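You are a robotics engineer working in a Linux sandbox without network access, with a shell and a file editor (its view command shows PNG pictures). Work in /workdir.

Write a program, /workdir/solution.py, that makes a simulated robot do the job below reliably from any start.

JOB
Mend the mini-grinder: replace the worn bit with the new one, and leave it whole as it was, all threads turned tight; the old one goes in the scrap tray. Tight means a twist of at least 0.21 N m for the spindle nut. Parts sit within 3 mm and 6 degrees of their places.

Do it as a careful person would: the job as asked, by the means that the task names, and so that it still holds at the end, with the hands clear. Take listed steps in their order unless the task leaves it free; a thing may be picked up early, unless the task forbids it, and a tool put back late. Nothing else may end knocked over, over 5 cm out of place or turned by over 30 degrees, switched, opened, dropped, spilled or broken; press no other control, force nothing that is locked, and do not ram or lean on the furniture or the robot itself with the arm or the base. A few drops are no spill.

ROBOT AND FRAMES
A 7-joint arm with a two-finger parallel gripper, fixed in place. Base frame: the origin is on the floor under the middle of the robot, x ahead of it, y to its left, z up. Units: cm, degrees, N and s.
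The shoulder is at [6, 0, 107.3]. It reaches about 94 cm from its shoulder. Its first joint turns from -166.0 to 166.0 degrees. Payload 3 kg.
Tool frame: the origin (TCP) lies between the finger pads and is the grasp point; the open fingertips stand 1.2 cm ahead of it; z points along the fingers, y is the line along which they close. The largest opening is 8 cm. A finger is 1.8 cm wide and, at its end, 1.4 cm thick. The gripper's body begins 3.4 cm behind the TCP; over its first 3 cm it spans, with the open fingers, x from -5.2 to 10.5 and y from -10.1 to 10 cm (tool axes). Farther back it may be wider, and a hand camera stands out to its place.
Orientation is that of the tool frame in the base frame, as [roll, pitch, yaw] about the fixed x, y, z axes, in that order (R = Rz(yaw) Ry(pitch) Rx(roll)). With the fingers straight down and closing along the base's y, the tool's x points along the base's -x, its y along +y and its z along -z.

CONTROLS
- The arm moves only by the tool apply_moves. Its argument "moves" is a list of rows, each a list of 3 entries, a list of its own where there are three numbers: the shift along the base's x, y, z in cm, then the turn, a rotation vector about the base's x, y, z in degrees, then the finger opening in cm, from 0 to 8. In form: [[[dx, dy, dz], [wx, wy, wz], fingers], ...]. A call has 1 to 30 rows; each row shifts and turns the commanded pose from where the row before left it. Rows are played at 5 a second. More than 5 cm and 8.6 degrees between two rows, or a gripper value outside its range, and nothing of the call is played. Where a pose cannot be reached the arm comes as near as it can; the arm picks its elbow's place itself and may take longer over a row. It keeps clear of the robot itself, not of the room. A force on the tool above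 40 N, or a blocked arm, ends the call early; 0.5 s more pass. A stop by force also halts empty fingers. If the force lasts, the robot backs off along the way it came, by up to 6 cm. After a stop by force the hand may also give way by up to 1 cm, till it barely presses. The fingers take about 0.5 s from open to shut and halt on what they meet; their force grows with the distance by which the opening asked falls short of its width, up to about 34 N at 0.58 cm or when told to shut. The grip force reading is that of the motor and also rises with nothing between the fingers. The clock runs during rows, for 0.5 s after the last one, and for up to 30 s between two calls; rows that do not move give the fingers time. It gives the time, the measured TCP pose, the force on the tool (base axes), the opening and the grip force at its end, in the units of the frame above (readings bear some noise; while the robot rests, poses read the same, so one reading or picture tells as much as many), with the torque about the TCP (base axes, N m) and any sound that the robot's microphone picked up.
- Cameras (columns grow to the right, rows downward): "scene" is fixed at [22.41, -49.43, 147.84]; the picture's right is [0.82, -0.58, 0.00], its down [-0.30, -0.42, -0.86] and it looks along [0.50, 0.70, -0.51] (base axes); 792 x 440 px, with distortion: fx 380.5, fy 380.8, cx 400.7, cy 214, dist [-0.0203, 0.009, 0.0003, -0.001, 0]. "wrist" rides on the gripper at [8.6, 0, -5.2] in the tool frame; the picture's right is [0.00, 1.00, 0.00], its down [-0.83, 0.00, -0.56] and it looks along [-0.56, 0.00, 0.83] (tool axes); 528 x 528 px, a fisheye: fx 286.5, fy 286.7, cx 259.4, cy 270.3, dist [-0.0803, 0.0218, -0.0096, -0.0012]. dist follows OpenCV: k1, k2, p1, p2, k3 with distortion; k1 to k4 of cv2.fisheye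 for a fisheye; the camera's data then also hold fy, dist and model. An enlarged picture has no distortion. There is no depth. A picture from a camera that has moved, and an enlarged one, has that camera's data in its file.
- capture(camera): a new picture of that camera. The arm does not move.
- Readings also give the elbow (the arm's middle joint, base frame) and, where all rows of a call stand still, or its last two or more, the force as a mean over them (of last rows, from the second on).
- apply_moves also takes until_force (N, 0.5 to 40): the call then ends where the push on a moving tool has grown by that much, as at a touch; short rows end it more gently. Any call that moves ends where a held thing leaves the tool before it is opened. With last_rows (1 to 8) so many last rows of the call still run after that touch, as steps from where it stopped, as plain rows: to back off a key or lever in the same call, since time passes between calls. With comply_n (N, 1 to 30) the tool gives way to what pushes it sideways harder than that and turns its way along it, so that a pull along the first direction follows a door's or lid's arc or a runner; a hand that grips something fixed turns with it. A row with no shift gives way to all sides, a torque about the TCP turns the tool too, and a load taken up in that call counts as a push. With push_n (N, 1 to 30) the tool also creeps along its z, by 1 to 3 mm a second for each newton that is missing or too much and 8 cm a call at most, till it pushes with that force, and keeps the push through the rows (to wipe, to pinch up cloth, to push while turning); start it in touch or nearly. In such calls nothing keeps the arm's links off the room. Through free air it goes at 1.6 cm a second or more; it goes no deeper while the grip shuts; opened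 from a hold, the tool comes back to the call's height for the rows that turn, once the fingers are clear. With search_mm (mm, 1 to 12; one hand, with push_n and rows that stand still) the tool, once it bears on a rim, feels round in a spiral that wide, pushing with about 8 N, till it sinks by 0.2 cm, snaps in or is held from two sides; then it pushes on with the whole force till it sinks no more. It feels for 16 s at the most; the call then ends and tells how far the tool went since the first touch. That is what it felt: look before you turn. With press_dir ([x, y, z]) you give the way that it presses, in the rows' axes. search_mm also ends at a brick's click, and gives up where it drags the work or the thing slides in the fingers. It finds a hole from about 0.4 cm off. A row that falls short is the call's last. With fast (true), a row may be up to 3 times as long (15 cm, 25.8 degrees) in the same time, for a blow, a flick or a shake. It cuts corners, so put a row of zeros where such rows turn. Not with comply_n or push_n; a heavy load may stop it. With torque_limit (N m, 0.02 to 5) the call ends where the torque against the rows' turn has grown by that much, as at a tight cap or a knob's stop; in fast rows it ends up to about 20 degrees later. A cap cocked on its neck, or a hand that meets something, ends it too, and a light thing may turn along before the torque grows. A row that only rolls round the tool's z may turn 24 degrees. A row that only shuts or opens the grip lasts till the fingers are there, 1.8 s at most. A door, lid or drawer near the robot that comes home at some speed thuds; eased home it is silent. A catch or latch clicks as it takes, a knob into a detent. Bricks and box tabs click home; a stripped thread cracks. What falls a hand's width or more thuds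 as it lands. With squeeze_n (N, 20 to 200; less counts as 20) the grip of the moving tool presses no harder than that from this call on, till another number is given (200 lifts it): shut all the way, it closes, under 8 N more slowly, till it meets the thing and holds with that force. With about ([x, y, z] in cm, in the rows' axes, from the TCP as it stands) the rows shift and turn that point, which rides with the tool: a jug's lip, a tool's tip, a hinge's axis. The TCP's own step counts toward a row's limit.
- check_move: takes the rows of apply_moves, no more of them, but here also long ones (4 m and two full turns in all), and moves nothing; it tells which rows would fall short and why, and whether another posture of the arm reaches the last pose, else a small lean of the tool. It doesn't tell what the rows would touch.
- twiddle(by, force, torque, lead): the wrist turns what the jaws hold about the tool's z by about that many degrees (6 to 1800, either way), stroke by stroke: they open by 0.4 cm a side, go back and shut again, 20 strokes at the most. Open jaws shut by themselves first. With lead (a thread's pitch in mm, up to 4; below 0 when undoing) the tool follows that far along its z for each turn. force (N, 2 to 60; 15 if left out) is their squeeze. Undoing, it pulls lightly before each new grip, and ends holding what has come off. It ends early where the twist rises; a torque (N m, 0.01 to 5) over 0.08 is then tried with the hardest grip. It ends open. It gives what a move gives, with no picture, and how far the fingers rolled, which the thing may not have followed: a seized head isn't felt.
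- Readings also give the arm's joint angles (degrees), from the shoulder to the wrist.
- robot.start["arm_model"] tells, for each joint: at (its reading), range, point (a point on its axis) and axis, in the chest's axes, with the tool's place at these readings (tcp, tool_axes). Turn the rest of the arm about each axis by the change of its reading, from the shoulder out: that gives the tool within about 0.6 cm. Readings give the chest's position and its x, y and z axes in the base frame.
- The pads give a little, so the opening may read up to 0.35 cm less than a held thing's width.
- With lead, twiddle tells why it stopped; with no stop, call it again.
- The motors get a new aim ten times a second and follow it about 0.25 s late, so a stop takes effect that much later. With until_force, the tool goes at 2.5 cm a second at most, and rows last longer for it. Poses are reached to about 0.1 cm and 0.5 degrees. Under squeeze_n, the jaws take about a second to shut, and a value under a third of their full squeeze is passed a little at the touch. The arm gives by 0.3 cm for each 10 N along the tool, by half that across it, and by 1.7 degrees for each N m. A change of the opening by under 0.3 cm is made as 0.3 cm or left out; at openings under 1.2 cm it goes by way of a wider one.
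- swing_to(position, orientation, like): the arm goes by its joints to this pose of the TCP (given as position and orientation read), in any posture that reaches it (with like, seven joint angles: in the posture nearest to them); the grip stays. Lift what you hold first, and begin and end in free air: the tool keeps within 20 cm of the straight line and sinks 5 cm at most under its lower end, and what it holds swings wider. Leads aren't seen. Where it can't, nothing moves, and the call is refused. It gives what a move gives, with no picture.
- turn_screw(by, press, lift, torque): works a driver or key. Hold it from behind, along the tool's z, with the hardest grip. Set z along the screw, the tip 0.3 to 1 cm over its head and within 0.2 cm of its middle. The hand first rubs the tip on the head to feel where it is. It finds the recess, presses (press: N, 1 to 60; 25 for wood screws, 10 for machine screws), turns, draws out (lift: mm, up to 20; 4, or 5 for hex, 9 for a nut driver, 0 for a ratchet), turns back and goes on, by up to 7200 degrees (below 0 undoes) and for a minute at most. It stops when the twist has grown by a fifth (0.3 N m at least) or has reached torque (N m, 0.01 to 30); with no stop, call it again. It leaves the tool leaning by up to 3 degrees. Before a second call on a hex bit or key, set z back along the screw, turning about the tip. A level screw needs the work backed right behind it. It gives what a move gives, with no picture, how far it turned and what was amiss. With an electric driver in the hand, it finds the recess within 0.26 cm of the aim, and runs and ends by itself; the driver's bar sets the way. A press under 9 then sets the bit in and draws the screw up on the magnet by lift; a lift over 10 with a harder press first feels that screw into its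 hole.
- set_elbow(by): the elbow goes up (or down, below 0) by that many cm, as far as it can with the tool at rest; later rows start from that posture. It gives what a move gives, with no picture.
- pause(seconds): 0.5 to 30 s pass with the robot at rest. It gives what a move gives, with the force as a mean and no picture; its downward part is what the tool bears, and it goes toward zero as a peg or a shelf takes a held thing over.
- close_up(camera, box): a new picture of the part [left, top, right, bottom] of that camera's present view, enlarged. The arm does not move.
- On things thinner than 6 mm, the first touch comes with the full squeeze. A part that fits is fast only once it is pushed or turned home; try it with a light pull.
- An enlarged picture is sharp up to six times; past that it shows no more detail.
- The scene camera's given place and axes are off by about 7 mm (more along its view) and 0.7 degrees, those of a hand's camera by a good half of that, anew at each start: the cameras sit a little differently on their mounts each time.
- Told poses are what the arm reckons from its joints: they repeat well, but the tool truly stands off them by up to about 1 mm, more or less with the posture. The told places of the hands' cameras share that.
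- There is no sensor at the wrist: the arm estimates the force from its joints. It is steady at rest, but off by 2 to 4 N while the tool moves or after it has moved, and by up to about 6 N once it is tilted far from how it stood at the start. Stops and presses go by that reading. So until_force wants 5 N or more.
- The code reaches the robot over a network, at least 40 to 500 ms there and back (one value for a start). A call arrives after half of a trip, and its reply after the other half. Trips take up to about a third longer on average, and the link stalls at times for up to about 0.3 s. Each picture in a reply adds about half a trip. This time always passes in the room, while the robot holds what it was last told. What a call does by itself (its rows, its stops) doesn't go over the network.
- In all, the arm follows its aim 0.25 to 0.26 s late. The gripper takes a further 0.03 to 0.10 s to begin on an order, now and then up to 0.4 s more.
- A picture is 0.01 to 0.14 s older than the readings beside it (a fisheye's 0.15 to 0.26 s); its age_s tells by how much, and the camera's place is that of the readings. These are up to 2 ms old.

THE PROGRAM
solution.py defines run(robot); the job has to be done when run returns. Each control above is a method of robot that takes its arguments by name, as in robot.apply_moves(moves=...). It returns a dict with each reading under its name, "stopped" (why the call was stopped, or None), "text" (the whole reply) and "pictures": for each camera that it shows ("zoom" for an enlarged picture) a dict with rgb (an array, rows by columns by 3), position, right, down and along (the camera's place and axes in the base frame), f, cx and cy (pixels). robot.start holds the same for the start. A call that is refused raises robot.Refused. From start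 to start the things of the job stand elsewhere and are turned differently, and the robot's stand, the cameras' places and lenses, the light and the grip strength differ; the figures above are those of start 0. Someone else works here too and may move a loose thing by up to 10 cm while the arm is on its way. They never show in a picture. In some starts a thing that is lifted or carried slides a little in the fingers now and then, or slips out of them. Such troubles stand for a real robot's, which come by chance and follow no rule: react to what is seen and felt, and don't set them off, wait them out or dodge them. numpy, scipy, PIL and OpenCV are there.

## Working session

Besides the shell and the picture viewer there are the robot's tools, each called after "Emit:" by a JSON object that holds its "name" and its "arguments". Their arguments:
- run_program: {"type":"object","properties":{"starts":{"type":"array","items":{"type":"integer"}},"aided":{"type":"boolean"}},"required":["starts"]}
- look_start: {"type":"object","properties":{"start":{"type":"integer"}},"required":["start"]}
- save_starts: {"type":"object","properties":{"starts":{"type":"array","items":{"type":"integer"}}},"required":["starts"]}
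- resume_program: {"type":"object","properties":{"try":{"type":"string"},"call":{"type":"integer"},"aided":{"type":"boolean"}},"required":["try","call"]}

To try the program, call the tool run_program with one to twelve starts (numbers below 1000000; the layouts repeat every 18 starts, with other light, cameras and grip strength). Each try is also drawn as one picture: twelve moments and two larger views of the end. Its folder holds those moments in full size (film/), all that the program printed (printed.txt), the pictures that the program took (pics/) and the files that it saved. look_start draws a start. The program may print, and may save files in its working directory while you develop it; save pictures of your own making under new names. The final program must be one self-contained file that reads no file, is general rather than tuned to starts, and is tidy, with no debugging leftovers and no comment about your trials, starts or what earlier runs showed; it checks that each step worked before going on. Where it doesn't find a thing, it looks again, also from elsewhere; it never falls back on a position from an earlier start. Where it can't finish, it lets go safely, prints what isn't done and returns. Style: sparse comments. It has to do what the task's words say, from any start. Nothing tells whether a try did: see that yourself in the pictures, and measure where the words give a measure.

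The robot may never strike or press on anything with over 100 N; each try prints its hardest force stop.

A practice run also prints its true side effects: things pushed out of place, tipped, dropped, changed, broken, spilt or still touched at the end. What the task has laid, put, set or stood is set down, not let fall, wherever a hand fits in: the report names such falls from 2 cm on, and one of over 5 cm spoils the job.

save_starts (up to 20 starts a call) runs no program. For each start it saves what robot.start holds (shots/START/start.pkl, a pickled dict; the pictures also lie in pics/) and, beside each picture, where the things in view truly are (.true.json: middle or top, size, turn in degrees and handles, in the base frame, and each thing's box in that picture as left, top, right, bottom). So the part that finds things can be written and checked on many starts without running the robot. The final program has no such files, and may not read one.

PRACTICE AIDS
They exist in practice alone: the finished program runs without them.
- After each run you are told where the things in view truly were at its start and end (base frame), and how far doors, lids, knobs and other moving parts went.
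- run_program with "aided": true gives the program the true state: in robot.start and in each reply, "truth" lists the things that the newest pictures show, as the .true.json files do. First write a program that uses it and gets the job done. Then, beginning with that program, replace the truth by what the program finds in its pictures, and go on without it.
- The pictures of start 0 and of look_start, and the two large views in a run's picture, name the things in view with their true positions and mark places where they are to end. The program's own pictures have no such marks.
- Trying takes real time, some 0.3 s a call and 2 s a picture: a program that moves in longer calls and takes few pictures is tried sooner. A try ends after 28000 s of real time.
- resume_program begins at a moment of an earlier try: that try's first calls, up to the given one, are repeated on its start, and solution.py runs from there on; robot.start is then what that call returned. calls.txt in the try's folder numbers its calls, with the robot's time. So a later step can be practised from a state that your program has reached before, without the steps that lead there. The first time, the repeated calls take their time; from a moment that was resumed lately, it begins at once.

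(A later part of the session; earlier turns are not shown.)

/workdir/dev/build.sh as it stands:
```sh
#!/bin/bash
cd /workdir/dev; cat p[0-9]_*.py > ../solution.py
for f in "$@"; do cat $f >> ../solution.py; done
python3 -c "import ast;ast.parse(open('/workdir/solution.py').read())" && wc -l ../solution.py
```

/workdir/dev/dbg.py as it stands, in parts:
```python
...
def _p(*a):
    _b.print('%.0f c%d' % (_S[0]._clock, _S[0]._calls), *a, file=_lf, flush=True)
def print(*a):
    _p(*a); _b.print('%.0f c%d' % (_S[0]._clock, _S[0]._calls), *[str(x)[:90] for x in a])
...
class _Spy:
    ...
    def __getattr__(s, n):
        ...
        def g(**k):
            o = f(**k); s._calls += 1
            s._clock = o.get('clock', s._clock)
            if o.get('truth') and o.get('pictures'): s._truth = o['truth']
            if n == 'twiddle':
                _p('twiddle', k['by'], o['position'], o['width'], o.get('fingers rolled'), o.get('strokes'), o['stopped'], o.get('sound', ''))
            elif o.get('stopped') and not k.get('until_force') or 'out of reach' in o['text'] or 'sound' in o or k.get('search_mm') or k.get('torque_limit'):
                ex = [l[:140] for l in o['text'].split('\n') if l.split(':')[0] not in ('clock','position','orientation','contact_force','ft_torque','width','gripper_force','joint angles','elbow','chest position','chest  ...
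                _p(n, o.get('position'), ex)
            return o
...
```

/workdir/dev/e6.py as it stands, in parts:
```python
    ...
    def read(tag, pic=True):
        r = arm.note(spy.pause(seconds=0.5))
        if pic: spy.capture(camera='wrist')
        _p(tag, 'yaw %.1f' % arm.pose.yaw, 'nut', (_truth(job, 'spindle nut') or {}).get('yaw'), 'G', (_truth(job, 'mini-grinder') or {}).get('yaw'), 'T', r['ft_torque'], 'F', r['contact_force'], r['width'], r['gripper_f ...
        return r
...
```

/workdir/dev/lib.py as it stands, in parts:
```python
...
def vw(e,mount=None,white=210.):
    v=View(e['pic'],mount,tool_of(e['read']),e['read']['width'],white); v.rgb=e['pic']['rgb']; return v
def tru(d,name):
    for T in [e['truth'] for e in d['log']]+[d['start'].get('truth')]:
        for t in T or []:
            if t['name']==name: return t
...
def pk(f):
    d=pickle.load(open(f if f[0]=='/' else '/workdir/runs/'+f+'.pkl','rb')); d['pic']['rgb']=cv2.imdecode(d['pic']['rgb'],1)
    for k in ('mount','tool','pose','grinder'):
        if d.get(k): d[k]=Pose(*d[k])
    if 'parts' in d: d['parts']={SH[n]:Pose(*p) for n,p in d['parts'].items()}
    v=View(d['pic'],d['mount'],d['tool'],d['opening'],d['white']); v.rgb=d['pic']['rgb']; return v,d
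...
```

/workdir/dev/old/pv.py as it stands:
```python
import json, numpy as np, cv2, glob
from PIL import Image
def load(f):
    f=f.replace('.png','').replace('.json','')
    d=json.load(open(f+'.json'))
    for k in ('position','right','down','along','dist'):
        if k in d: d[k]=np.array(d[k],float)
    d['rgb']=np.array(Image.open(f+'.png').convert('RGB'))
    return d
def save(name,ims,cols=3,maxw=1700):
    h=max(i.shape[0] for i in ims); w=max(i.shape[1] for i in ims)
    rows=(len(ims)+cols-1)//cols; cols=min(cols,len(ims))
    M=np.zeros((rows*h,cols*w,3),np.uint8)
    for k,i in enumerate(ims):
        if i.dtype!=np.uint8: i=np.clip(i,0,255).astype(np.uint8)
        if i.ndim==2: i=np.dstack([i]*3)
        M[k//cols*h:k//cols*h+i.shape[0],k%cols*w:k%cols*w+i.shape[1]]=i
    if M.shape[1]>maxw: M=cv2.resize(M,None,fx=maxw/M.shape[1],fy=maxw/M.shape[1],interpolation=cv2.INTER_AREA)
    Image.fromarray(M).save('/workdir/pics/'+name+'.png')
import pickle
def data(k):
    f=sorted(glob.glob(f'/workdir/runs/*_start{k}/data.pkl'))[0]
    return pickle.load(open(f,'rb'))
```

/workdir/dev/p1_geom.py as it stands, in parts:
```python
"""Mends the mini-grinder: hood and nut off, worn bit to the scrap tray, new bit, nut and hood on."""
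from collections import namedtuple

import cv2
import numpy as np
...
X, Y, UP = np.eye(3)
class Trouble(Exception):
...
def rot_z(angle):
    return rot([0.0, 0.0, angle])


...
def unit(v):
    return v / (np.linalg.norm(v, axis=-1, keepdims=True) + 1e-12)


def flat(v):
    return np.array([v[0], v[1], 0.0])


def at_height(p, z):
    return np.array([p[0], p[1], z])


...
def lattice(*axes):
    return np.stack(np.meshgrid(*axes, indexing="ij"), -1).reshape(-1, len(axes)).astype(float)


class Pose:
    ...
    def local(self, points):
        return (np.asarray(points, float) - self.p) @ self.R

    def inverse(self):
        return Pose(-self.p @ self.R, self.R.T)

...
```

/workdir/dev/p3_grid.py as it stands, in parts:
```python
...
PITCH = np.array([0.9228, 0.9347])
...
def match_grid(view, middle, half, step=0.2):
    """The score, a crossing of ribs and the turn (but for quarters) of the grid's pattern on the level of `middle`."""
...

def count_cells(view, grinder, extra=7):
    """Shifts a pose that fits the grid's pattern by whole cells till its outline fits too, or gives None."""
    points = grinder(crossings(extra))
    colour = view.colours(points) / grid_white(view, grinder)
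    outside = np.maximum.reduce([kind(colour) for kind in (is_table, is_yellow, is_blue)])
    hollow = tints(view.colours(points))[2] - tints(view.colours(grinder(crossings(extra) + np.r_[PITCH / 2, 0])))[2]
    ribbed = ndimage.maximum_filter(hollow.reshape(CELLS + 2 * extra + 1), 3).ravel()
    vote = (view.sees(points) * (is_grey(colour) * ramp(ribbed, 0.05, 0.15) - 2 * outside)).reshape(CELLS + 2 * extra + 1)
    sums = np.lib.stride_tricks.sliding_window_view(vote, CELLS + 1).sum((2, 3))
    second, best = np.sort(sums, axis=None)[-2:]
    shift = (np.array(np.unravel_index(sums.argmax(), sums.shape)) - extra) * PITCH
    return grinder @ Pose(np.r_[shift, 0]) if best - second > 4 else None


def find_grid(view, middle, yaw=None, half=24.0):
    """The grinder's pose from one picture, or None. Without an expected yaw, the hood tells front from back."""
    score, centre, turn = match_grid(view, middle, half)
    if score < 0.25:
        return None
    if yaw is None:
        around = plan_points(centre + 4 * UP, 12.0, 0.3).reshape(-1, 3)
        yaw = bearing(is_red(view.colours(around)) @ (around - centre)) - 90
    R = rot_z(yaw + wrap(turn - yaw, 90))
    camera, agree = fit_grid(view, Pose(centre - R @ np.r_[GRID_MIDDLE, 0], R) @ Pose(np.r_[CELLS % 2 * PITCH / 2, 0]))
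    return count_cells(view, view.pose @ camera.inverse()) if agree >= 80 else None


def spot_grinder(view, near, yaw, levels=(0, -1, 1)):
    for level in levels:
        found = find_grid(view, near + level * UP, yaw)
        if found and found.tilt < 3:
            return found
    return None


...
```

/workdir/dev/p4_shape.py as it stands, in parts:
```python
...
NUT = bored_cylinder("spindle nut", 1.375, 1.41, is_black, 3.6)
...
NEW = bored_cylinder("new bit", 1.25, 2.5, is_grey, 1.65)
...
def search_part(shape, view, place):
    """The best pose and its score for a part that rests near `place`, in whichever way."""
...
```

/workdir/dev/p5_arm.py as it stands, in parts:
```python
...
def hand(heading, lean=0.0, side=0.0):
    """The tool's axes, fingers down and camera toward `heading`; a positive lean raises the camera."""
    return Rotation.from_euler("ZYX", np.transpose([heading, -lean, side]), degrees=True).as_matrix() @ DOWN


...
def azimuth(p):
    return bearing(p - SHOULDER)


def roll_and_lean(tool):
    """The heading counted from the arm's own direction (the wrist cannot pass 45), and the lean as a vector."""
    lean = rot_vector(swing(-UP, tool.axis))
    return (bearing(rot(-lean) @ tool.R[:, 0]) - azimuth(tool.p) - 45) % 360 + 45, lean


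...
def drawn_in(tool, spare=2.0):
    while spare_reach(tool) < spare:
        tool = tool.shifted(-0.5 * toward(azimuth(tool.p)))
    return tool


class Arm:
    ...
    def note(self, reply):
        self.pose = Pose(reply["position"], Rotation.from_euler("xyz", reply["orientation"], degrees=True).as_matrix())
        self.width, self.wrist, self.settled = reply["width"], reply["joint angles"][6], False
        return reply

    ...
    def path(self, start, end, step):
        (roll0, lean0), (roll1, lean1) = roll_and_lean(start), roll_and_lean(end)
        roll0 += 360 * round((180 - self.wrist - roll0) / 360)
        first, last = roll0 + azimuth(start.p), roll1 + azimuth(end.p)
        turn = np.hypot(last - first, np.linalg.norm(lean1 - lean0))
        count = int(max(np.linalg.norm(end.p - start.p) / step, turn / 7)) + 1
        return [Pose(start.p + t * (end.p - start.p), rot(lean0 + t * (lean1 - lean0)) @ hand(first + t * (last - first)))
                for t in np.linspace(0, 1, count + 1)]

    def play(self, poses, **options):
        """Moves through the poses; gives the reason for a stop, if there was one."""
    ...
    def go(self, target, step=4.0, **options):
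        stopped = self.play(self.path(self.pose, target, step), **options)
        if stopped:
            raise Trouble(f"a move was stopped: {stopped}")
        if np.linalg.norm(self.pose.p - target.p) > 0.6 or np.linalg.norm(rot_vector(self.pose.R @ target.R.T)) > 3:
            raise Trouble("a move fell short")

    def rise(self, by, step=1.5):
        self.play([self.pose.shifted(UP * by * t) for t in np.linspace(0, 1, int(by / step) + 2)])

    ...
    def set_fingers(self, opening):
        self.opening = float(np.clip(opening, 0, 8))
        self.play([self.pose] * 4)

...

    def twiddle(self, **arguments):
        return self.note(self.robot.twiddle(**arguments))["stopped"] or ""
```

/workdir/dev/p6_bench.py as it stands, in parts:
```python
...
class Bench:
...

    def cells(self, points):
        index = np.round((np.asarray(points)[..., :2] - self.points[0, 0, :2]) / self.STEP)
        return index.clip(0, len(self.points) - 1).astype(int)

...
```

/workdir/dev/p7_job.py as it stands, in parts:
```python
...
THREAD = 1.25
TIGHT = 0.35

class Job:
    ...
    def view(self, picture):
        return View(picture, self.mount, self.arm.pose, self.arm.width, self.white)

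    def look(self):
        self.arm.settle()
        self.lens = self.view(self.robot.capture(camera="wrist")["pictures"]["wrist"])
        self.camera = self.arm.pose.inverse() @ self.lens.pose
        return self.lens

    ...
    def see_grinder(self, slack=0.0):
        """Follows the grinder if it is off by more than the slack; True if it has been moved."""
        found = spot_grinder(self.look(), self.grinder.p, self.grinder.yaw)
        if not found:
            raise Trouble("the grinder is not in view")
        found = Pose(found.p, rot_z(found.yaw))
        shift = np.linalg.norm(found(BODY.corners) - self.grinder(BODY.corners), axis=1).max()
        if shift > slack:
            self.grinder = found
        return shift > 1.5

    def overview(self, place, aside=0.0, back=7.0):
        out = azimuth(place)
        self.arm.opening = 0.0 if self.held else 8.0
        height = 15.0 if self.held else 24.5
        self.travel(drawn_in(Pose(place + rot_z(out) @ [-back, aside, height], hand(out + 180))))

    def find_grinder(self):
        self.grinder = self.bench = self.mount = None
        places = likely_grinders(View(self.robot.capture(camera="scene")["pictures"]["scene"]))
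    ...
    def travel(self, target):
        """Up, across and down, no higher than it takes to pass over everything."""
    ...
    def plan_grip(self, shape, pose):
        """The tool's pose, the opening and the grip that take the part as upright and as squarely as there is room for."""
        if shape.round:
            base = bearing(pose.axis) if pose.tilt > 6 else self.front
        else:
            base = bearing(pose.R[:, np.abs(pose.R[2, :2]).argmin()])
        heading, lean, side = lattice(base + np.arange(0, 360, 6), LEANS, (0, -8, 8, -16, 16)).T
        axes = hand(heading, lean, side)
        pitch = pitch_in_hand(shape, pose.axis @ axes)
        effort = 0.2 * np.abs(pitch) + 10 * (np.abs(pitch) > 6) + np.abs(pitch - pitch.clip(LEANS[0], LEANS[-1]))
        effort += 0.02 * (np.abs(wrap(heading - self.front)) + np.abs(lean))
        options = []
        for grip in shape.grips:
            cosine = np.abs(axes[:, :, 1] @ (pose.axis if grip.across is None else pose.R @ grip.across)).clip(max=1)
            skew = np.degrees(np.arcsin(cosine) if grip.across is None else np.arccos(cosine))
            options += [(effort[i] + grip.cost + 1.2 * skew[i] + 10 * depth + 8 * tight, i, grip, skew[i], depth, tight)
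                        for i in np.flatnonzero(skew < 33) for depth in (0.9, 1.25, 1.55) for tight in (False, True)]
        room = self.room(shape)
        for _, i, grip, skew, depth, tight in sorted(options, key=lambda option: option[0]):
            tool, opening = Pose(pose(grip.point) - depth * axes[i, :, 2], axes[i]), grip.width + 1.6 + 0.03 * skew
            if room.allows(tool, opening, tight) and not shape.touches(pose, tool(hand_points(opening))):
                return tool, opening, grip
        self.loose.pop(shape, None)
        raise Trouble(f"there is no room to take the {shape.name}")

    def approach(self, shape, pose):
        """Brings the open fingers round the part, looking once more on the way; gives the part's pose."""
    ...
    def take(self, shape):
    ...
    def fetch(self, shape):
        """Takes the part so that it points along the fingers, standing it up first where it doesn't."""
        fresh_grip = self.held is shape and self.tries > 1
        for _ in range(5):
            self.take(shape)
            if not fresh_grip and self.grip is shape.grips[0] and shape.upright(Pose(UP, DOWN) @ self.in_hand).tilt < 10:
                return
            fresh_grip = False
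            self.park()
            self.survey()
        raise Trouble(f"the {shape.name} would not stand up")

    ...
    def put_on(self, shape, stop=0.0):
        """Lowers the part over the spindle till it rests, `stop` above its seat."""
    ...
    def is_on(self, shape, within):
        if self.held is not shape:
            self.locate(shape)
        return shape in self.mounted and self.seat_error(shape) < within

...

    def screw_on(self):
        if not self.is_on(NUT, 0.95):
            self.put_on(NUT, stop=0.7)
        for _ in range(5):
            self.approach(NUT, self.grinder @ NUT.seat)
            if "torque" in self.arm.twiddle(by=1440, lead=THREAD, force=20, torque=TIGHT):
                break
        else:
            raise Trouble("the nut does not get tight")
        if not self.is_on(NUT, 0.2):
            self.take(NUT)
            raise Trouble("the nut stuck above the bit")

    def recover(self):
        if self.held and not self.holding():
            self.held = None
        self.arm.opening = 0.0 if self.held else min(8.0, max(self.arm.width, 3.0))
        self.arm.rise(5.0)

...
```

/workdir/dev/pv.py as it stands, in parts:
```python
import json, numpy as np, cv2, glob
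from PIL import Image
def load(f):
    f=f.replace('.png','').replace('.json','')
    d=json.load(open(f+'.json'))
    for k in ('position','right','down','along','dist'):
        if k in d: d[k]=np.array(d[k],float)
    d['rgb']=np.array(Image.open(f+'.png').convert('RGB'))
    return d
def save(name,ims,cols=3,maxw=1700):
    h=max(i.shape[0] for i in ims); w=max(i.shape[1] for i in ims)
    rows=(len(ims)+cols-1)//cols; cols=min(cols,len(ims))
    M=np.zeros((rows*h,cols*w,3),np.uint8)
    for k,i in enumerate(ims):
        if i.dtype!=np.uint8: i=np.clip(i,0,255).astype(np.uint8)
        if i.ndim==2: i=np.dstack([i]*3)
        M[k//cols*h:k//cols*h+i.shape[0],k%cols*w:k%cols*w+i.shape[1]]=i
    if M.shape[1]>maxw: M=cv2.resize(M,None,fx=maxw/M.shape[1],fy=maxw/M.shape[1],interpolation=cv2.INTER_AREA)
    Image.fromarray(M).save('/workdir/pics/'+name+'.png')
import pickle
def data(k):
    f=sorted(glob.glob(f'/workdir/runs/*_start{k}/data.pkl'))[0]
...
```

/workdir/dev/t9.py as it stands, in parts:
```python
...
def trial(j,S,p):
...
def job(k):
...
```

```bash
cd /workdir/dev; python3 - <<'E'
import re
def sub(f,a,b):
    s=open(f).read(); assert s.count(a)==1,(f,a,s.count(a)); open(f,'w').write(s.replace(a,b))
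sub('p3_grid.py','''def count_cells(view, grinder, extra=7):
    """Shifts a pose that fits the grid's pattern by whole cells till its outline fits too, or gives None."""
''','''def count_cells(view, grinder, expected=None, extra=8):
    """Shifts a pose that fits the grid's pattern by whole cells till its outline fits too, or gives None."""
''')
sub('p3_grid.py','''    second, best = np.sort(sums, axis=None)[-2:]
    shift = (np.array(np.unravel_index(sums.argmax(), sums.shape)) - extra) * PITCH
    return grinder @ Pose(np.r_[shift, 0]) if best - second > 4 else None
''','''    shifts, sums = lattice(*[np.arange(-extra, extra + 1)] * 2, [0]), sums.ravel()
    places = grinder(shifts * np.r_[PITCH, 0])
    if expected is not None:
        sums = sums + 8 * (np.linalg.norm((places - expected)[:, :2], axis=1) < 0.3)
    second, best = np.argsort(sums)[-2:]
    return Pose(places[best], grinder.R) if sums[best] > sums[second] + 4 and np.abs(shifts[best]).max() < extra else None
''')
sub('p3_grid.py','''def find_grid(view, middle, yaw=None, half=24.0):
    """The grinder's pose from one picture, or None. Without an expected yaw, the hood tells front from back."""
    score, centre, turn = match_grid(view, middle, half)
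''','''def find_grid(view, middle, yaw=None, expected=None):
    """The grinder's pose from one picture, or None. Without an expected yaw, the hood tells front from back."""
    score, centre, turn = match_grid(view, middle, 24.0)
''')
sub('p3_grid.py','''count_cells(view, view.pose @ camera.inverse()) if agree''','''count_cells(view, view.pose @ camera.inverse(), expected) if agree''')
sub('p3_grid.py','''def spot_grinder(view, near, yaw, levels=(0, -1, 1)):
    for level in levels:
        found = find_grid(view, near + level * UP, yaw)
''','''def spot_grinder(view, near, yaw, levels=(0, -1, 1), expected=None):
    for level in levels:
        found = find_grid(view, near + level * UP, yaw, expected)
''')
sub('p7_job.py','''found = spot_grinder(self.look(), self.grinder.p, self.grinder.yaw)
        if not found:
            raise Trouble("the grinder is not in view")''','''found = spot_grinder(self.look(), self.grinder.p, self.grinder.yaw, expected=self.grinder.p if self.mount else None)
        if not found:
            raise Trouble("the grinder is not in view")''')
sub('p7_job.py','''        for _ in range(5):
            self.approach(NUT, self.grinder @ NUT.seat)
            if "torque" in self.arm.twiddle(by=1440, lead=THREAD, force=20, torque=TIGHT):
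                break
        else:
            raise Trouble("the nut does not get tight")
        if not self.is_on(NUT, 0.2):
''','''        height = np.inf
        for _ in range(5):
            height = self.grinder.local(self.approach(NUT, self.grinder @ NUT.seat).p)[2] - NUT.seat.p[2]
            if height < 0.1 or self.arm.twiddle(by=min(1440, 3600 * height / THREAD), lead=THREAD, force=20, torque=0.2):
                break
        self.tighten()
        if not self.is_on(NUT, 0.2):
''')
sub('p7_job.py','''        height = np.inf
        for _ in range(5):''','''        for _ in range(5):''')
sub('p7_job.py','''    def screw_on(self):''','''    def tighten(self):
        """Slow strokes with the hardest grip, till two in a row have met the twist that is wanted."""
        met = 0
        for _ in range(9):
            self.approach(NUT, self.grinder @ NUT.seat)
            met = met + 1 if self.arm.twist(-90, TIGHT - 0.015 * self.tries) else 0
            if met == 2:
                return
        raise Trouble("the nut does not get tight")

    def screw_on(self):''')
sub('p7_job.py','TIGHT = 0.35','TIGHT = 0.4')
sub('p5_arm.py','''    def twiddle(self''','''    def twist(self, by, torque):
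        """Grips, turns about the upright and lets go; True if that torque was met."""
        opening = self.opening
        self.set_fingers(0)
        stopped = self.play([Pose(self.pose.p, rot_z(a) @ self.pose.R) for a in np.linspace(0, by, 31)], torque_limit=torque)
        self.set_fingers(opening)
        return "torque" in (stopped or "")

    def twiddle(self''')
sub('p6_bench.py','''    def cells(self, points):''','''    def off_board(self, place):
        """The direction from the spares board to a place beside it."""
        board = self.points[self.ground == self.BOARD]
        return unit(flat(place - board[np.linalg.norm(board - place, axis=1).argmin()])) if len(board) else np.zeros(3)

    def cells(self, points):''')
sub('p7_job.py','''        options = []
        for grip in shape.grips:''','''        if shape is NEW and pose.tilt > 60:  # having toppled off the board, its top end points away from it
            top = pose.axis * (pose.axis @ self.bench.off_board(pose.p))
            effort += 20 * (axes[:, :, 2] @ top > 0)
        options = []
        for grip in shape.grips:''')
sub('dbg.py','''            if n == 'twiddle':''','''            j = o.get('joint angles')
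            if j and abs(j[2] - s.__dict__.get('_j', 0)) > 15: s._j = j[2]; _p('joints', n, j, o['position'])
            if n == 'twiddle':''')
E
cat t9.py
```

```text
from lib import *
import time
class R: start=None
def desc(tool): return 'roll %d lean %d side %d reach %.1f'%(roll_and_lean(tool)[0],np.degrees(np.arcsin(tool.R[2,0])),np.degrees(np.arcsin(tool.R[2,1])),spare_reach(tool))
def trial(j,S,p):
    t=time.time()
    try:
        j.held=None; tool,op,g=j.plan_grip(S,p); m=desc(tool)+' g%d depth %.2f'%([x is g for x in S.grips].index(True),np.linalg.norm(tool.p-p(g.point)))
        j.held=S; j.in_hand=squared(tool.inverse()@p,g); j.arm.pose=tool; j.arm.width=g.width
        j.set_down=lambda spots,g: j.__dict__.update(T=j.plan_set_down(spots))
        j.park(); T=j.T; m+=' | park %s %s tilt %d'%(j.grinder.local(T.p).round(),desc(T),S.upright(T@j.in_hand).tilt)
    except Trouble as e: m=str(e)
    return m+' %.1fs'%(time.time()-t)
def job(k):
    d=data(k); X_,H,white=calib(d,k); v=vw(d['log'][0],X_,white)
    R.start=d['start']; j=Job(R); j.grinder=H
    j.bench=Bench(v,H,j.parts()); j.mounted=set(); return j,d,X_,white
if __name__=='__main__':
  for k in range(18,36):
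    j,d,X_,white=job(k); B=tru(d,'new bit')
    v=vw(d['log'][10],X_,white); p,_=search_part(NEW,v,at_height(B['centre'],j.bench.level))
    print(k,trial(j,NEW,p))
  j,d,X_,white=job(18)
  for f in HOOD.rests[::24]:
    print(rot_vector(f).round(),trial(j,HOOD,HOOD.resting(rot_z(20)@f,at_height([55,27],j.bench.level))))
  for gap in (1.9,4):
    for a in (0,25,45,90): print(gap,a,trial(j,NEW,NEW.resting(j.grinder.R@rot(90*toward(a)),j.grinder([0,-11.4-gap,-7.5]))))
```

```bash
cd /workdir/dev; cat > ed.py <<'E'
def sub(f,a,b):
    f='/workdir/dev/'+f; s=open(f).read(); assert s.count(a)==1,(f,a,s.count(a)); open(f,'w').write(s.replace(a,b))
def between(f,a,b,new):
    f='/workdir/dev/'+f; s=open(f).read(); assert s.count(a)==1,(a,s.count(a)); i=s.index(a); j=s.index(b,i+1); open(f,'w').write(s[:i]+new+s[j:])
E
python3 - <<'E'
from ed import *
between('p7_job.py','    def tighten(self):','    def recover(self):','''    def tighten(self):
        """Runs the nut down, then gives it slow, hard strokes till two in a row have met the twist that is wanted."""
        stiff, met = False, 0
        for _ in range(14):
            height = self.grinder.local(self.approach(NUT, self.grinder @ NUT.seat).p)[2] - NUT.seat.p[2]
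            if height > 0.1 and not stiff:
                stiff = bool(self.arm.twiddle(by=min(1440, 3600 * height / THREAD), lead=THREAD, force=20, torque=0.2))
                continue
            stiff = self.arm.twist(-90, TIGHT - 0.015 * self.tries)
            met = met + 1 if stiff else 0
            if met == 2:
                return
        raise Trouble("the nut does not get tight")

    def screw_on(self):
        if not self.is_on(NUT, 0.95):
            self.put_on(NUT, stop=0.7)
        self.tighten()
        if not self.is_on(NUT, 0.2):
            self.take(NUT)
            raise Trouble("the nut stuck above the bit")

''')
E
cat > t16.py <<'E'
from t9 import *
for k in (22,24,29,34):
    j,d,X_,white=job(k); B=tru(d,'new bit')
    v=vw(d['log'][10],X_,white); p,_=search_part(NEW,v,at_height(B['centre'],j.bench.level))
    tool,_,_=j.plan_grip(NEW,p)
    print(k,B['yaw'],B['tilt'],p.axis,j.bench.off_board(p.p),-tool.axis,trial(j,NEW,p))
E
python3 t16.py; python3 - <<'E'
from lib import *
v,d=pk('015_start3/look186'); G=d['grinder']
for e in (None,G.p):
    f=spot_grinder(v,G.p,G.yaw,expected=e); print(f and G.local(f.p))
E
```

```text
22 148.0 90 [0.526 0.85  0.   ] [-0.693 -0.721  0.   ] [-0.263 -0.425  0.866] roll 213 lean -30 side 0 reach 16.7 g0 depth 0.90 | park [19. -3. -6.] roll 147 lean 50 side 0 reach 2.0 tilt 10 0.0s
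24 96.0 90 [0.994 0.11  0.002] [-0.896 -0.445  0.   ] [0.703 0.078 0.707] roll 175 lean 45 side 0 reach 4.0 g0 depth 1.25 | park [ 26. -21.  -5.] roll 253 lean -29 side 0 reach 15.8 tilt 14 0.1s
29 -55.0 90 [0.81  0.587 0.   ] [-0.754 -0.656  0.   ] [-0.405 -0.293  0.866] roll 198 lean -29 side 0 reach 18.8 g0 depth 0.90 | park [ 19. -15.  -6.] roll 116 lean 50 side 0 reach 4.9 tilt 10 0.1s
34 -66.0 25 [-0.271  0.315  0.91 ] [-0.753  0.658  0.   ] [-0.212  0.305  0.929] roll 326 lean 14 side 15 reach 8.0 g0 depth 0.90 | park [22.  4. -5.] roll 164 lean -3 side 0 reach 17.0 tilt 0 0.1s
None
[0.014 0.028 0.005]
```

```bash
cd /workdir/dev; sed -i 's/effort += 20 \* (axes\[:, :, 2\] @ top > 0)/effort += 40 * (axes[:, :, 2] @ top > -0.05)/' p7_job.py; python3 t16.py
```

```text
22 148.0 90 [0.526 0.85  0.   ] [-0.693 -0.721  0.   ] [-0.263 -0.425  0.866] roll 213 lean -30 side 0 reach 16.7 g0 depth 0.90 | park [19. -3. -6.] roll 147 lean 50 side 0 reach 2.0 tilt 10 0.1s
24 96.0 90 [0.994 0.11  0.002] [-0.896 -0.445  0.   ] [-0.082 -0.276  0.958] roll 170 lean -5 side 15 reach 23.8 g0 depth 1.25 | park [ 25. -22.  -5.] roll 253 lean 49 side 0 reach 8.3 tilt 33 0.2s
29 -55.0 90 [0.81  0.587 0.   ] [-0.754 -0.656  0.   ] [-0.405 -0.293  0.866] roll 198 lean -29 side 0 reach 18.8 g0 depth 0.90 | park [ 19. -15.  -6.] roll 116 lean 50 side 0 reach 4.9 tilt 10 0.1s
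34 -66.0 25 [-0.271  0.315  0.91 ] [-0.753  0.658  0.   ] [-0.212  0.305  0.929] roll 326 lean 14 side 15 reach 8.0 g0 depth 0.90 | park [22.  4. -5.] roll 164 lean -3 side 0 reach 17.0 tilt 0 0.1s
```

```bash
cd /workdir/dev; ./build.sh dbg.py
```

```text
1487 ../solution.py
```

Emit:
{"name": "run_program", "arguments": {"starts": [6,11,8,10,15,0], "aided": true}}

```text
start 6: the program ran to its end; ended at 788 s after 292 calls; force stops 0; side effects: none; picture: runs/018_start6/film.png
truly, at the start (base frame, cm): mini-grinder middle [52.4, 23.5, 78.8], turned -19.0 degrees; new bit middle [62.6, 11.1, 74.2], turned 96.0 degrees; splash hood middle [53.4, 26.5, 83.9], turned -19.0 degrees; spindle nut middle [53.1, 25.8, 84.1], turned -19.0 degrees; worn bit middle [53.1, 25.8, 82.1], turned -19.0 degrees; mini scrap top [33.5, 41.5, 73.4], turned -47.0 degrees; scrap tray middle [33.5, 41.5, 74.4], turned -47.0 degrees
truly, at the end (base frame, cm): mini-grinder middle [52.3, 23.7, 78.8], turned -18.0 degrees; new bit middle [53.0, 26.0, 82.1], turned 178.0 degrees; splash hood middle [53.2, 26.6, 83.9], turned -18.0 degrees; spindle nut middle [53.0, 26.0, 84.1], turned -47.0 degrees; worn bit middle [33.6, 41.4, 74.6], turned -19.0 degrees; mini scrap top [33.5, 41.5, 73.4], turned -47.0 degrees; scrap tray middle [33.5, 41.5, 74.4], turned -47.0 degrees; spares board middle [71.3, 11.6, 74.0], turned -74.0 degrees; grinder leaflet middle [78.1, 43.6, 86.3], turned -44.0 degrees
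390 c127 Trouble: a move was stopped: stopped in row 1: the held thing left the tool; the commanded
787 c292 Done.

start 11: the program ran to its end; ended at 756 s after 354 calls; force stops 0; side effects: none; picture: runs/018_start11/film.png
truly, at the start (base frame, cm): mini-grinder middle [66.5, 45.7, 78.8], turned -58.0 degrees; new bit middle [70.8, 20.4, 74.2], turned -55.0 degrees; splash hood middle [69.2, 47.4, 83.9], turned -58.0 degrees; spindle nut middle [68.6, 47.0, 84.1], turned -58.0 degrees; worn bit middle [68.6, 47.0, 82.1], turned -58.0 degrees; mini scrap top [48.6, 62.1, 73.4], turned -62.0 degrees
truly, at the end (base frame, cm): mini-grinder middle [66.6, 45.7, 78.8], turned -58.0 degrees; new bit middle [68.6, 47.0, 82.1], turned 153.0 degrees; splash hood middle [69.2, 47.4, 83.9], turned -58.0 degrees; spindle nut middle [68.6, 47.0, 84.1], turned 98.0 degrees; worn bit middle [48.3, 62.3, 74.6], turned -62.0 degrees; mini scrap top [48.6, 62.1, 73.4], turned -62.0 degrees; grinder leaflet middle [84.0, 63.6, 86.3], turned -46.0 degrees; spares board middle [77.8, 25.6, 74.0], turned -55.0 degrees; scrap tray middle [48.6, 62.1, 74.4], turned -62.0 degrees
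289 c95 Trouble: a move was stopped: stopped in row 7: the held thing left the tool; the commanded
386 c169 Trouble: a move was stopped: stopped in row 3: the held thing left the tool; the commanded
756 c354 Done.

start 8: the program ran to its end; ended at 672 s after 237 calls; force stops 0; side effects: none; picture: runs/018_start8/film.png
truly, at the start (base frame, cm): mini-grinder middle [42.6, 38.2, 78.8], turned -27.0 degrees; new bit middle [63.6, 36.6, 74.2], turned 46.0 degrees; splash hood middle [44.0, 41.0, 83.9], turned -27.0 degrees; spindle nut middle [43.7, 40.4, 84.1], turned -27.0 degrees; worn bit middle [43.7, 40.4, 82.1], turned -27.0 degrees; mini scrap top [33.0, 61.9, 73.4], turned -45.0 degrees; spares board middle [56.3, 20.1, 74.0], turned -26.0 degrees
truly, at the end (base frame, cm): mini-grinder middle [42.6, 38.3, 78.8], turned -27.0 degrees; new bit middle [43.7, 40.5, 82.1], turned 71.0 degrees; splash hood middle [44.0, 41.0, 83.9], turned -27.0 degrees; spindle nut middle [43.7, 40.4, 84.1], turned 126.0 degrees; worn bit middle [33.5, 61.9, 74.6], turned -27.0 degrees; mini scrap top [33.0, 61.9, 73.4], turned -45.0 degrees; spares board middle [56.3, 20.1, 74.0], turned -26.0 degrees; grinder leaflet middle [69.1, 51.7, 86.3], turned -46.0 degrees; scrap tray middle [33.0, 61.9, 74.4], turned -45.0 degrees
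672 c237 Done.

start 10: the program ran to its end; ended at 648 s after 228 calls; force stops 0; side effects: none; picture: runs/018_start10/film.png
truly, at the start (base frame, cm): mini-grinder middle [51.8, 52.1, 78.8], turned -12.0 degrees; new bit middle [69.4, 45.6, 74.2], turned 46.0 degrees; splash hood middle [52.4, 55.2, 83.9], turned -12.0 degrees; spindle nut middle [52.3, 54.5, 84.1], turned -12.0 degrees; worn bit middle [52.3, 54.5, 82.1], turned -12.0 degrees; mini scrap top [43.0, 76.9, 73.4], turned -50.0 degrees; spares board middle [64.0, 30.7, 74.0], turned -62.0 degrees
truly, at the end (base frame, cm): mini-grinder middle [51.8, 52.2, 78.8], turned -11.0 degrees; new bit middle [52.3, 54.5, 82.1], turned -2.0 degrees; splash hood middle [52.4, 55.2, 83.9], turned -12.0 degrees; spindle nut middle [52.3, 54.5, 84.1], turned -43.0 degrees; worn bit middle [43.2, 77.1, 74.6], turned -27.0 degrees; mini scrap top [43.0, 76.9, 73.4], turned -50.0 degrees; spares board middle [64.0, 30.7, 74.0], turned -62.0 degrees; scrap tray middle [43.0, 76.9, 74.4], turned -50.0 degrees; grinder leaflet middle [80.6, 66.4, 86.3], turned -30.0 degrees
648 c228 Done.

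start 15: the program ran to its end; ended at 650 s after 276 calls; force stops 0; side effects: none; picture: runs/018_start15/film.png
truly, at the start (base frame, cm): mini-grinder middle [62.3, 36.9, 78.8], turned -61.0 degrees; new bit middle [78.1, 31.8, 74.2], turned 47.0 degrees; splash hood middle [65.0, 38.4, 83.9], turned -61.0 degrees; spindle nut middle [64.4, 38.1, 84.1], turned -61.0 degrees; worn bit middle [64.4, 38.1, 82.1], turned -61.0 degrees; mini scrap top [54.9, 57.3, 73.4], turned -11.0 degrees
truly, at the end (base frame, cm): mini-grinder middle [62.3, 37.0, 78.8], turned -61.0 degrees; new bit middle [64.4, 38.2, 82.1], turned -37.0 degrees; splash hood middle [65.0, 38.5, 83.9], turned -61.0 degrees; spindle nut middle [64.4, 38.2, 84.1], turned 97.0 degrees; worn bit middle [54.9, 57.0, 74.6], turned -61.0 degrees; mini scrap top [54.9, 57.3, 73.4], turned -11.0 degrees; scrap tray middle [54.9, 57.3, 74.4], turned -11.0 degrees; spares board middle [88.8, 30.4, 74.0], turned -40.0 degrees
590 c227 Trouble: the splash hood has slipped out
610 c242 Trouble: a move was stopped: stopped in row 3: the held thing left the tool; the commanded
650 c276 Done.

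start 0: the program ran to its end; ended at 622 s after 257 calls; force stops 0; side effects: none; picture: runs/018_start0/film.png
truly, at the start (base frame, cm): mini-grinder middle [49.7, 46.2, 78.8], turned -66.0 degrees; new bit middle [66.5, 35.7, 74.2], turned 137.0 degrees; splash hood middle [52.6, 47.5, 83.9], turned -66.0 degrees; spindle nut middle [51.9, 47.2, 84.1], turned -66.0 degrees; worn bit middle [51.9, 47.2, 82.1], turned -66.0 degrees; mini scrap top [36.5, 64.6, 73.4], turned -57.0 degrees; scrap tray middle [36.5, 64.6, 74.4], turned -57.0 degrees
truly, at the end (base frame, cm): mini-grinder middle [49.7, 46.2, 78.8], turned -66.0 degrees; new bit middle [51.9, 47.2, 82.1], turned 156.0 degrees; splash hood middle [52.6, 47.5, 83.9], turned -66.0 degrees; spindle nut middle [51.9, 47.2, 84.1], turned 91.0 degrees; worn bit middle [36.2, 64.7, 74.6], turned -66.0 degrees; mini scrap top [36.5, 64.6, 73.4], turned -57.0 degrees; scrap tray middle [36.5, 64.6, 74.4], turned -57.0 degrees; grinder leaflet middle [66.9, 69.4, 86.3], turned -33.0 degrees; spares board middle [65.0, 21.1, 74.0], turned -56.0 degrees
622 c257 Done.
```

```bash
cd /workdir/runs; for s in 6 11 15; do echo == $s; grep -B3 -A3 Trouble 018_start$s/log.txt | cut -c1-165; done; for s in 6 11 8 10 15 0; do echo == $s; grep -E "twiddle [0-9]|torque|joints|seat|lowered" 018_start$s/log.txt | sed -E 's/\[.stopped in row ([0-9]+): the torque.*/T\1/; s/^[0-9]+ c[0-9]+ //; s/apply_moves \[[^]]*\] //; s/the twist at the wrist.*/STOP/; s/(twiddle [0-9]+)\S* \[[^]]*\]/\1/; s/joints \S+ \[[^,]*, ([^,]*), ([^,]*),.*/j2 \1 j3 \2/; s/spindle |splash |new //' | tr '\n' '|' | cut -c1-1100; echo; done
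```

```text
== 6
379 c120 #11 see new bit [62.65 11.19 74.27] tilt 90 s0.98 err [0.05 0.09 0.07]
388 c126 #12 held new bit [-0.01  0.06  1.8 ] ax [-0.98 -0.01  0.19] s0.57 err [0.02 0.09 0.05]
390 c127 apply_moves [62.37, 10.79, 80.46] ['stopped in row 1: the held thing left the tool; the commanded pose is now the measured one']
390 c127 Trouble: a move was stopped: stopped in row 1: the held thing left the tool; the commanded pose is now the measured one
402 c136 #13 search new bit [68.36 15.03 75.12] tilt 83 s0.72 err [ 0.16  0.03 -0.08]
408 c137 joints apply_moves [-31.6, 63.6, 50.5, 87.2, -22.5, 65.0, -113.9] [68.66, 14.73, 79.8]
410 c139 #14 see new bit [67.98 15.28 75.02] tilt 81 s0.68 err [-0.22  0.28 -0.18]
== 11
283 c90 grinder shift [ 0.    0.08 -0.01] 0.3
283 c91 #8 see worn bit [68.56 47.07 82.17] tilt 0 s0.66 err [-0.04 -0.03  0.07]
289 c95 apply_moves [68.61, 46.98, 86.8] ['stopped in row 7: the held thing left the tool; the commanded pose is now the measured one']
289 c95 Trouble: a move was stopped: stopped in row 7: the held thing left the tool; the commanded pose is now the measured one
298 c103 #9 search worn bit [82.25 16.8  74.65] tilt 85 s0.06 err [ 13.65 -30.3   -7.45]
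303 c108 #10 search worn bit [68.54 47.1  82.18] tilt 0 s0.84 err [-0.06 -0.    0.08]
307 c112 #11 see worn bit [68.59 47.06 82.17] tilt 0 s0.64 err [-0.01 -0.04  0.07]
--
378 c162 #17 see new bit [63.7  25.56 74.3 ] tilt 0 s1.00 err [-0.   -0.04  0.1 ]
385 c168 #18 held new bit [-0.04  0.05  0.84] ax [-0.   -0.01 -1.  ] s0.97 err [0.03 0.04 0.02]
386 c169 apply_moves [63.74, 25.5, 84.65] ['stopped in row 3: the held thing left the tool; the commanded pose is now the measured one']
386 c169 Trouble: a move was stopped: stopped in row 3: the held thing left the tool; the commanded pose is now the measured one
394 c177 #19 search new bit [62.26 27.92 74.3 ] tilt 0 s1.00 err [-0.04  0.02  0.1 ]
398 c180 #20 see new bit [62.31 27.91 74.28] tilt 0 s1.00 err [0.01 0.01 0.08]
404 c186 #21 held new bit [0.01 0.01 0.87] ax [-0.01 -0.01 -1.  ] s0.98 err [-0.02  0.02 -0.  ]
== 15
575 c215 seat spindle nut [-0.06  0.07  0.03] 0.6
583 c221 #25 see splash hood [70.16 18.4  75.59] tilt 0 s0.93 err [0.16 0.1  0.11]
590 c227 #26 held splash hood [-0.1   0.06  4.84] ax [-0.01  0.   -1.  ] s0.34 err [0.17 0.07 1.22]
590 c227 Trouble: the splash hood has slipped out
600 c235 #27 search splash hood [70.15 18.44 75.59] tilt 0 s0.78 err [0.15 0.05 0.11]
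604 c238 #28 see splash hood [70.13 18.46 75.61] tilt 0 s0.93 err [0.13 0.06 0.13]
610 c242 apply_moves [70.13, 18.47, 81.63] ['stopped in row 3: the held thing left the tool; the commanded pose is now the measured one']
610 c242 Trouble: a move was stopped: stopped in row 3: the held thing left the tool; the commanded pose is now the measured one
618 c250 #29 search splash hood [69.2  18.12 75.61] tilt 0 s0.81 err [0.11 0.02 0.13]
622 c253 #30 see splash hood [69.21 18.11 75.59] tilt 0 s0.93 err [0.11 0.01 0.11]
629 c259 #31 held splash hood [-0.02  0.1   3.89] ax [-0.02  0.   -1.  ] s0.81 err [0.19 0.11 0.05]
== 6
joints [45.01, 16.72, 104.51]|joints [46.86, 22.49, 105.12]|j2 30.3 j3 51.2|joints [35.57, 27.3, 78.39]|joints [33.55, 41.41, 87.87]|joints [33.63, 41.38, 76.41]|joints [68.66, 14.73, 79.8]|joints [73.72, -1.4, 79.46]|joints [46.92, 22.51, 104.97]|lowered bit 2.4|seat bit [-0.05  0.02 -0.  ] 0.44|joints [35.76, 27.43, 74.56]|joints [35.7, 27.41, 87.22]|lowered nut 0.37|j2 18.6 j3 -1.4|twiddle 1440 4.17 1040.0 7 None |joints [53.02, 25.89, 89.22]|j2 19.5 j3 -13.3|twiddle 983 4.22 984.0 7 None |T20|T6|seat nut [-0.02  0.09 -0.03] 0.58|joints [46.19, 50.43, 87.14]|lowered hood -0.01|seat hood [ 0.01  0.09 -0.02] 0.12|

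== 11
joints [66.55, 46.2, 92.69]|joints [70.59, 20.18, 86.08]|j2 65.2 j3 33.1|joints [49.7, 42.49, 87.36]|lowered bit -0.0|seat bit [-0.01  0.03 -0.01] 0.54|lowered nut 0.02|twiddle 1440 4.21 1000.0 7 None |twiddle 1106 4.18 1000.0 7 None |T4|T4|seat nut [-0.02  0.09 -0.01] 0.71|lowered hood 0.07|seat hood [-0.02  0.08  0.07] 0.76|

== 8
joints [35.13, 36.99, 104.5]|joints [38.95, 35.21, 105.01]|j2 31.3 j3 48.5|joints [43.68, 40.43, 89.36]|joints [43.65, 40.36, 91.57]|joints [70.46, 25.02, 87.3]|lowered bit 2.45|seat bit [-0.03  0.09  0.04] 0.08|lowered nut 0.03|j2 25.1 j3 -33.9|twiddle 1440 4.25 1050.0 7 None |joints [43.67, 40.41, 86.3]|joints [43.69, 40.37, 86.91]|joints [43.74, 40.36, 89.06]|j2 24.9 j3 -32.4|twiddle 1257 4.25 1050.0 7 None |joints [43.71, 40.37, 86.32]|joints [43.67, 40.34, 87.23]|joints [43.63, 40.38, 89.1]|T23|T7|seat nut [-0.05  0.08  0.  ] 0.4|lowered hood 0.07|seat hood [-0.03  0.07  0.06] 0.38|

== 10
joints [51.59, 52.26, 92.9]|joints [69.91, 45.64, 89.27]|j2 53.3 j3 41.7|joints [53.71, 34.98, 87.67]|lowered bit 0.01|seat bit [-0.02  0.03  0.02] 0.41|lowered nut -0.0|j2 44.5 j3 -9.1|twiddle 1440 4.16 1050.0 7 None |joints [52.26, 54.48, 89.0]|j2 44.5 j3 -9.0|twiddle 1164 4.16 1050.0 7 None |joints [52.33, 54.38, 89.07]|T27|T7|seat nut [-0.01  0.07  0.01] 0.49|lowered hood 0.02|seat hood [-0.02  0.07  0.05] 0.37|

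== 15
joints [58.48, 31.01, 104.49]|joints [62.87, 36.79, 93.49]|j2 49.0 j3 39.3|joints [45.27, 46.75, 87.88]|lowered bit 2.47|seat bit [-0.04  0.07  0.02] 1.0|lowered nut 0.05|j2 41.1 j3 -13.4|twiddle 1440 4.22 1020.0 7 None |joints [64.35, 38.3, 89.21]|j2 42.0 j3 -14.0|twiddle 1224 4.21 1020.0 7 None |joints [64.43, 38.15, 89.31]|joints [64.45, 38.09, 85.04]|joints [64.45, 38.18, 89.18]|T16|T4|seat nut [-0.06  0.07  0.03] 0.6|lowered hood 0.03|seat hood [-0.04  0.07  0.06] 0.69|

== 0
joints [46.21, 36.81, 104.55]|j2 45.1 j3 44.1|joints [31.12, 50.25, 88.43]|joints [66.55, 35.82, 85.29]|lowered bit 0.0|seat bit [ 0.01  0.05 -0.  ] 0.81|lowered nut 0.02|j2 37.9 j3 -25.3|twiddle 1440 4.24 1010.0 7 None |joints [51.89, 47.21, 89.2]|twiddle 948 4.2 949.0 7 None |T15|T4|seat nut [ 0.01  0.09 -0.03] 0.83|lowered hood 0.06|seat hood [0.03 0.07 0.04] 1.01|
```

```bash
cd /workdir/runs; for s in 6 8; do grep joints 018_start$s/log.txt | cut -d' ' -f2,5-11 | tr -d ',' | tr '\n' '|'; echo; done; cd ../dev; cat > e8.py <<'E'

def run(robot):
    arm = Arm(robot)
    def show(t, r): _b.print(t, r['joint angles'], r['elbow'], r['position'], r['orientation'], r.get('stopped'))
    show('start', robot.start)
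    arm.rise(12); show('up', arm.note(robot.pause(seconds=0.5)))
    r = arm.note(robot.set_elbow(by=30)); show('elbow', r); _b.print(r['text'][-200:])
    r = arm.note(robot.set_elbow(by=30)); show('elbow', r)
    try:
        r = robot.swing_to(position=r['position'], orientation=r['orientation'], like=[azimuth(arm.pose.p), 25, 0, 120, 0, 35, 180 - roll_and_lean(arm.pose)[0]]); show('swing', r)
    except robot.Refused as e: _b.print(e)
    _b.print([j['range'] for j in robot.start['arm_model']['joints']] if 'arm_model' in robot.start else '')
E
./build.sh dbg.py e8.py
```

```text
c3 [56.0 -22.9 -31.4 143.2 -14.1 57.5 11.2]|c61 [79.3 -19.3 -48.1 135.5 -16.5 58.4 13.0]|c70 [-23.8 30.3 51.2 127.7 -38.1 38.9 -206.5]|c79 [6.4 19.4 27.9 151.7 -38.6 13.9 75.2]|c101 [10.3 14.7 44.5 137.5 -19.0 33.3 -1.5]|c106 [24.1 31.9 26.7 133.3 -39.2 22.2 12.9]|c137 [-31.6 63.6 50.5 87.2 -22.5 65.0 -113.9]|c147 [0.7 59.1 12.4 71.0 -49.7 82.4 -40.2]|c157 [-0.6 -14.2 28.3 135.8 8.1 56.8 -6.1]|c193 [23.8 25.2 10.7 149.2 -39.3 7.3 66.8]|c198 [3.6 -1.4 39.5 155.8 1.8 25.0 35.9]|c219 [30.3 18.6 -1.4 129.8 0.2 31.9 98.0]|c221 [10.0 14.7 18.6 129.6 -7.7 37.2 -37.2]|c227 [42.8 19.5 -13.3 129.5 7.4 32.4 37.4]|c266 [47.2 31.0 4.6 105.8 -3.4 43.2 -17.3]|
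c2 [87.7 -13.9 -34.7 135.3 -9.6 56.5 7.2]|c60 [101.4 -16.1 -52.2 132.5 -14.9 58.4 11.5]|c69 [-2.0 31.3 48.5 124.8 -39.0 39.7 -198.9]|c73 [21.0 17.6 26.0 126.5 -13.0 38.3 -9.6]|c74 [94.9 19.7 -48.4 125.9 21.8 42.5 118.4]|c77 [36.6 39.6 -18.3 92.9 15.6 49.6 -49.7]|c173 [81.6 25.1 -33.9 125.5 24.2 36.4 118.7]|c174 [45.9 19.6 1.0 126.4 0.0 34.6 -72.6]|c175 [9.6 23.7 37.0 125.6 -23.1 38.1 -208.5]|c176 [38.9 16.3 7.9 126.6 -3.5 37.5 -12.7]|c182 [80.1 24.9 -32.4 125.9 24.4 35.4 118.5]|c183 [42.2 19.6 4.5 126.6 -0.9 34.4 -71.9]|c184 [7.9 23.5 38.5 125.9 -23.4 38.0 -208.6]|c185 [38.1 16.2 8.9 126.9 -4.1 37.1 -11.9]|
1499 ../solution.py
```

Emit:
{"name": "resume_program", "arguments": {"try": "015_start6", "call": 200, "aided": true}}

```text
start 6: the program crashed; ended at 575 s after 5 calls; force stops 0; side effects: none; picture: runs/019_start6/film.png
truly, at the start (base frame, cm): mini-grinder middle [52.4, 23.5, 78.8], turned -19.0 degrees; new bit middle [62.6, 11.1, 74.2], turned 96.0 degrees; splash hood middle [53.4, 26.5, 83.9], turned -19.0 degrees; spindle nut middle [53.1, 25.8, 84.1], turned -19.0 degrees; worn bit middle [53.1, 25.8, 82.1], turned -19.0 degrees; mini scrap top [33.5, 41.5, 73.4], turned -47.0 degrees; scrap tray middle [33.5, 41.5, 74.4], turned -47.0 degrees
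truly, at the end (base frame, cm): mini-grinder middle [52.3, 23.6, 78.8], turned -19.0 degrees; new bit middle [53.1, 25.9, 82.1], turned -153.0 degrees; splash hood middle [48.3, 48.2, 76.3], turned -19.0 degrees; spindle nut middle [53.1, 25.9, 84.5], turned 146.0 degrees; worn bit middle [33.6, 41.3, 74.6], turned -19.0 degrees; mini scrap top [33.5, 41.5, 73.4], turned -47.0 degrees; spares board middle [71.3, 11.6, 74.0], turned -74.0 degrees; grinder leaflet middle [78.1, 43.6, 86.3], turned -44.0 degrees; scrap tray middle [33.5, 41.5, 74.4], turned -47.0 degrees
start [-79.4, -57.9, 105.5, 124.2, 68.9, 60.7, 96.4] [8.7, 28.91, 122.2] [53.1, 26.01, 85.47] [179.8, 0.1, 70.0] None
up [-71.7, -52.1, 90.1, 122.8, 56.7, 70.4, 101.4] [6.0, 26.31, 126.7] [53.1, 26.06, 97.49] [179.8, 0.1, 70.0] None
elbow [-74.9, -25.5, 100.6, 125.7, 31.4, 53.6, 116.9] [9.91, 16.59, 135.18] [53.12, 26.03, 97.45] [179.7, 0.1, 70.0] None
.6, 116.9]
elbow: [9.91, 16.59, 135.18]
out of reach, approached as far as the arm can: row 1
chest position: [0.01, 0.0, 107.29]
chest axes: [[1.0, 0.0, 0.0], [0.0, 1.0, 0.0001], [0.0, -0.0001, 1.0]]
elbow [-74.9, -25.6, 100.6, 125.7, 31.5, 53.6, 116.8] [9.91, 16.6, 135.1] [53.11, 26.04, 97.44] [179.8, 0.1, 70.0] None
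swing [-37.9, 13.9, 68.3, 126.8, -17.5, 49.2, -208.5] [19.0, -0.4, 137.21] [53.1, 26.04, 97.45] [179.8, 0.1, 69.9] None
Traceback (most recent call last):
  File "solution.py", line 1499, in run
    _b.print([j['range'] for j in robot.start['arm_model']['joints']] if 'arm_model' in robot.start else '')
                                  ~~~~~~~~~~~~~~~~~~~~~~~~^^^^^^^^^^
KeyError: 'joints'
```

```bash
cd /workdir/dev; python3 - <<'E'
from ed import *
sub('p5_arm.py','''self.width, self.wrist, self.settled = reply["width"], reply["joint angles"][6], False''','''self.width, self.joints, self.settled = reply["width"], reply["joint angles"], False''')
sub('p5_arm.py','180 - self.wrist - roll0','180 - self.joints[6] - roll0')
sub('p5_arm.py','''    def rise(self''','''    def unwind(self):
        """Brings the elbow back over the shoulder where the arm has wound itself up."""
        if abs(self.joints[2]) > 70:
            like = [azimuth(self.pose.p), 0, 0, 125, 0, 55, 180 - roll_and_lean(self.pose)[0]]
            angles = Rotation.from_matrix(self.pose.R).as_euler("xyz", degrees=True)
            with suppress(self.robot.Refused):
                self.note(self.robot.swing_to(position=self.pose.p.tolist(), orientation=angles.tolist(), like=like))

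    def rise(self''')
sub('p1_geom.py','from collections import namedtuple\n','from collections import namedtuple\nfrom contextlib import suppress\n')
sub('p7_job.py','''        self.travel(drawn_in(Pose(place + rot_z(out) @ [-back, aside, height], hand(out + 180))))
''','''        self.travel(drawn_in(Pose(place + rot_z(out) @ [-back, aside, height], hand(out + 180))))
        if not self.held:
            self.arm.unwind()
''')
E
cat > e8.py <<'E'

def run(robot):
    job = Job(robot); arm = job.arm
    def show(t): _b.print(t, arm.joints, arm.pose.p, roll_and_lean(arm.pose))
    arm.rise(5); u = arm.unwind; arm.unwind = lambda: None
    job.overview(np.array([53.1, 25.9, 80.5])); show('over')
    u(); show('unwound')
    arm.go(Pose([53.1, 25.9, 90], hand(-109))); show('back')
E
./build.sh dbg.py e8.py
```

```text
1506 ../solution.py
```

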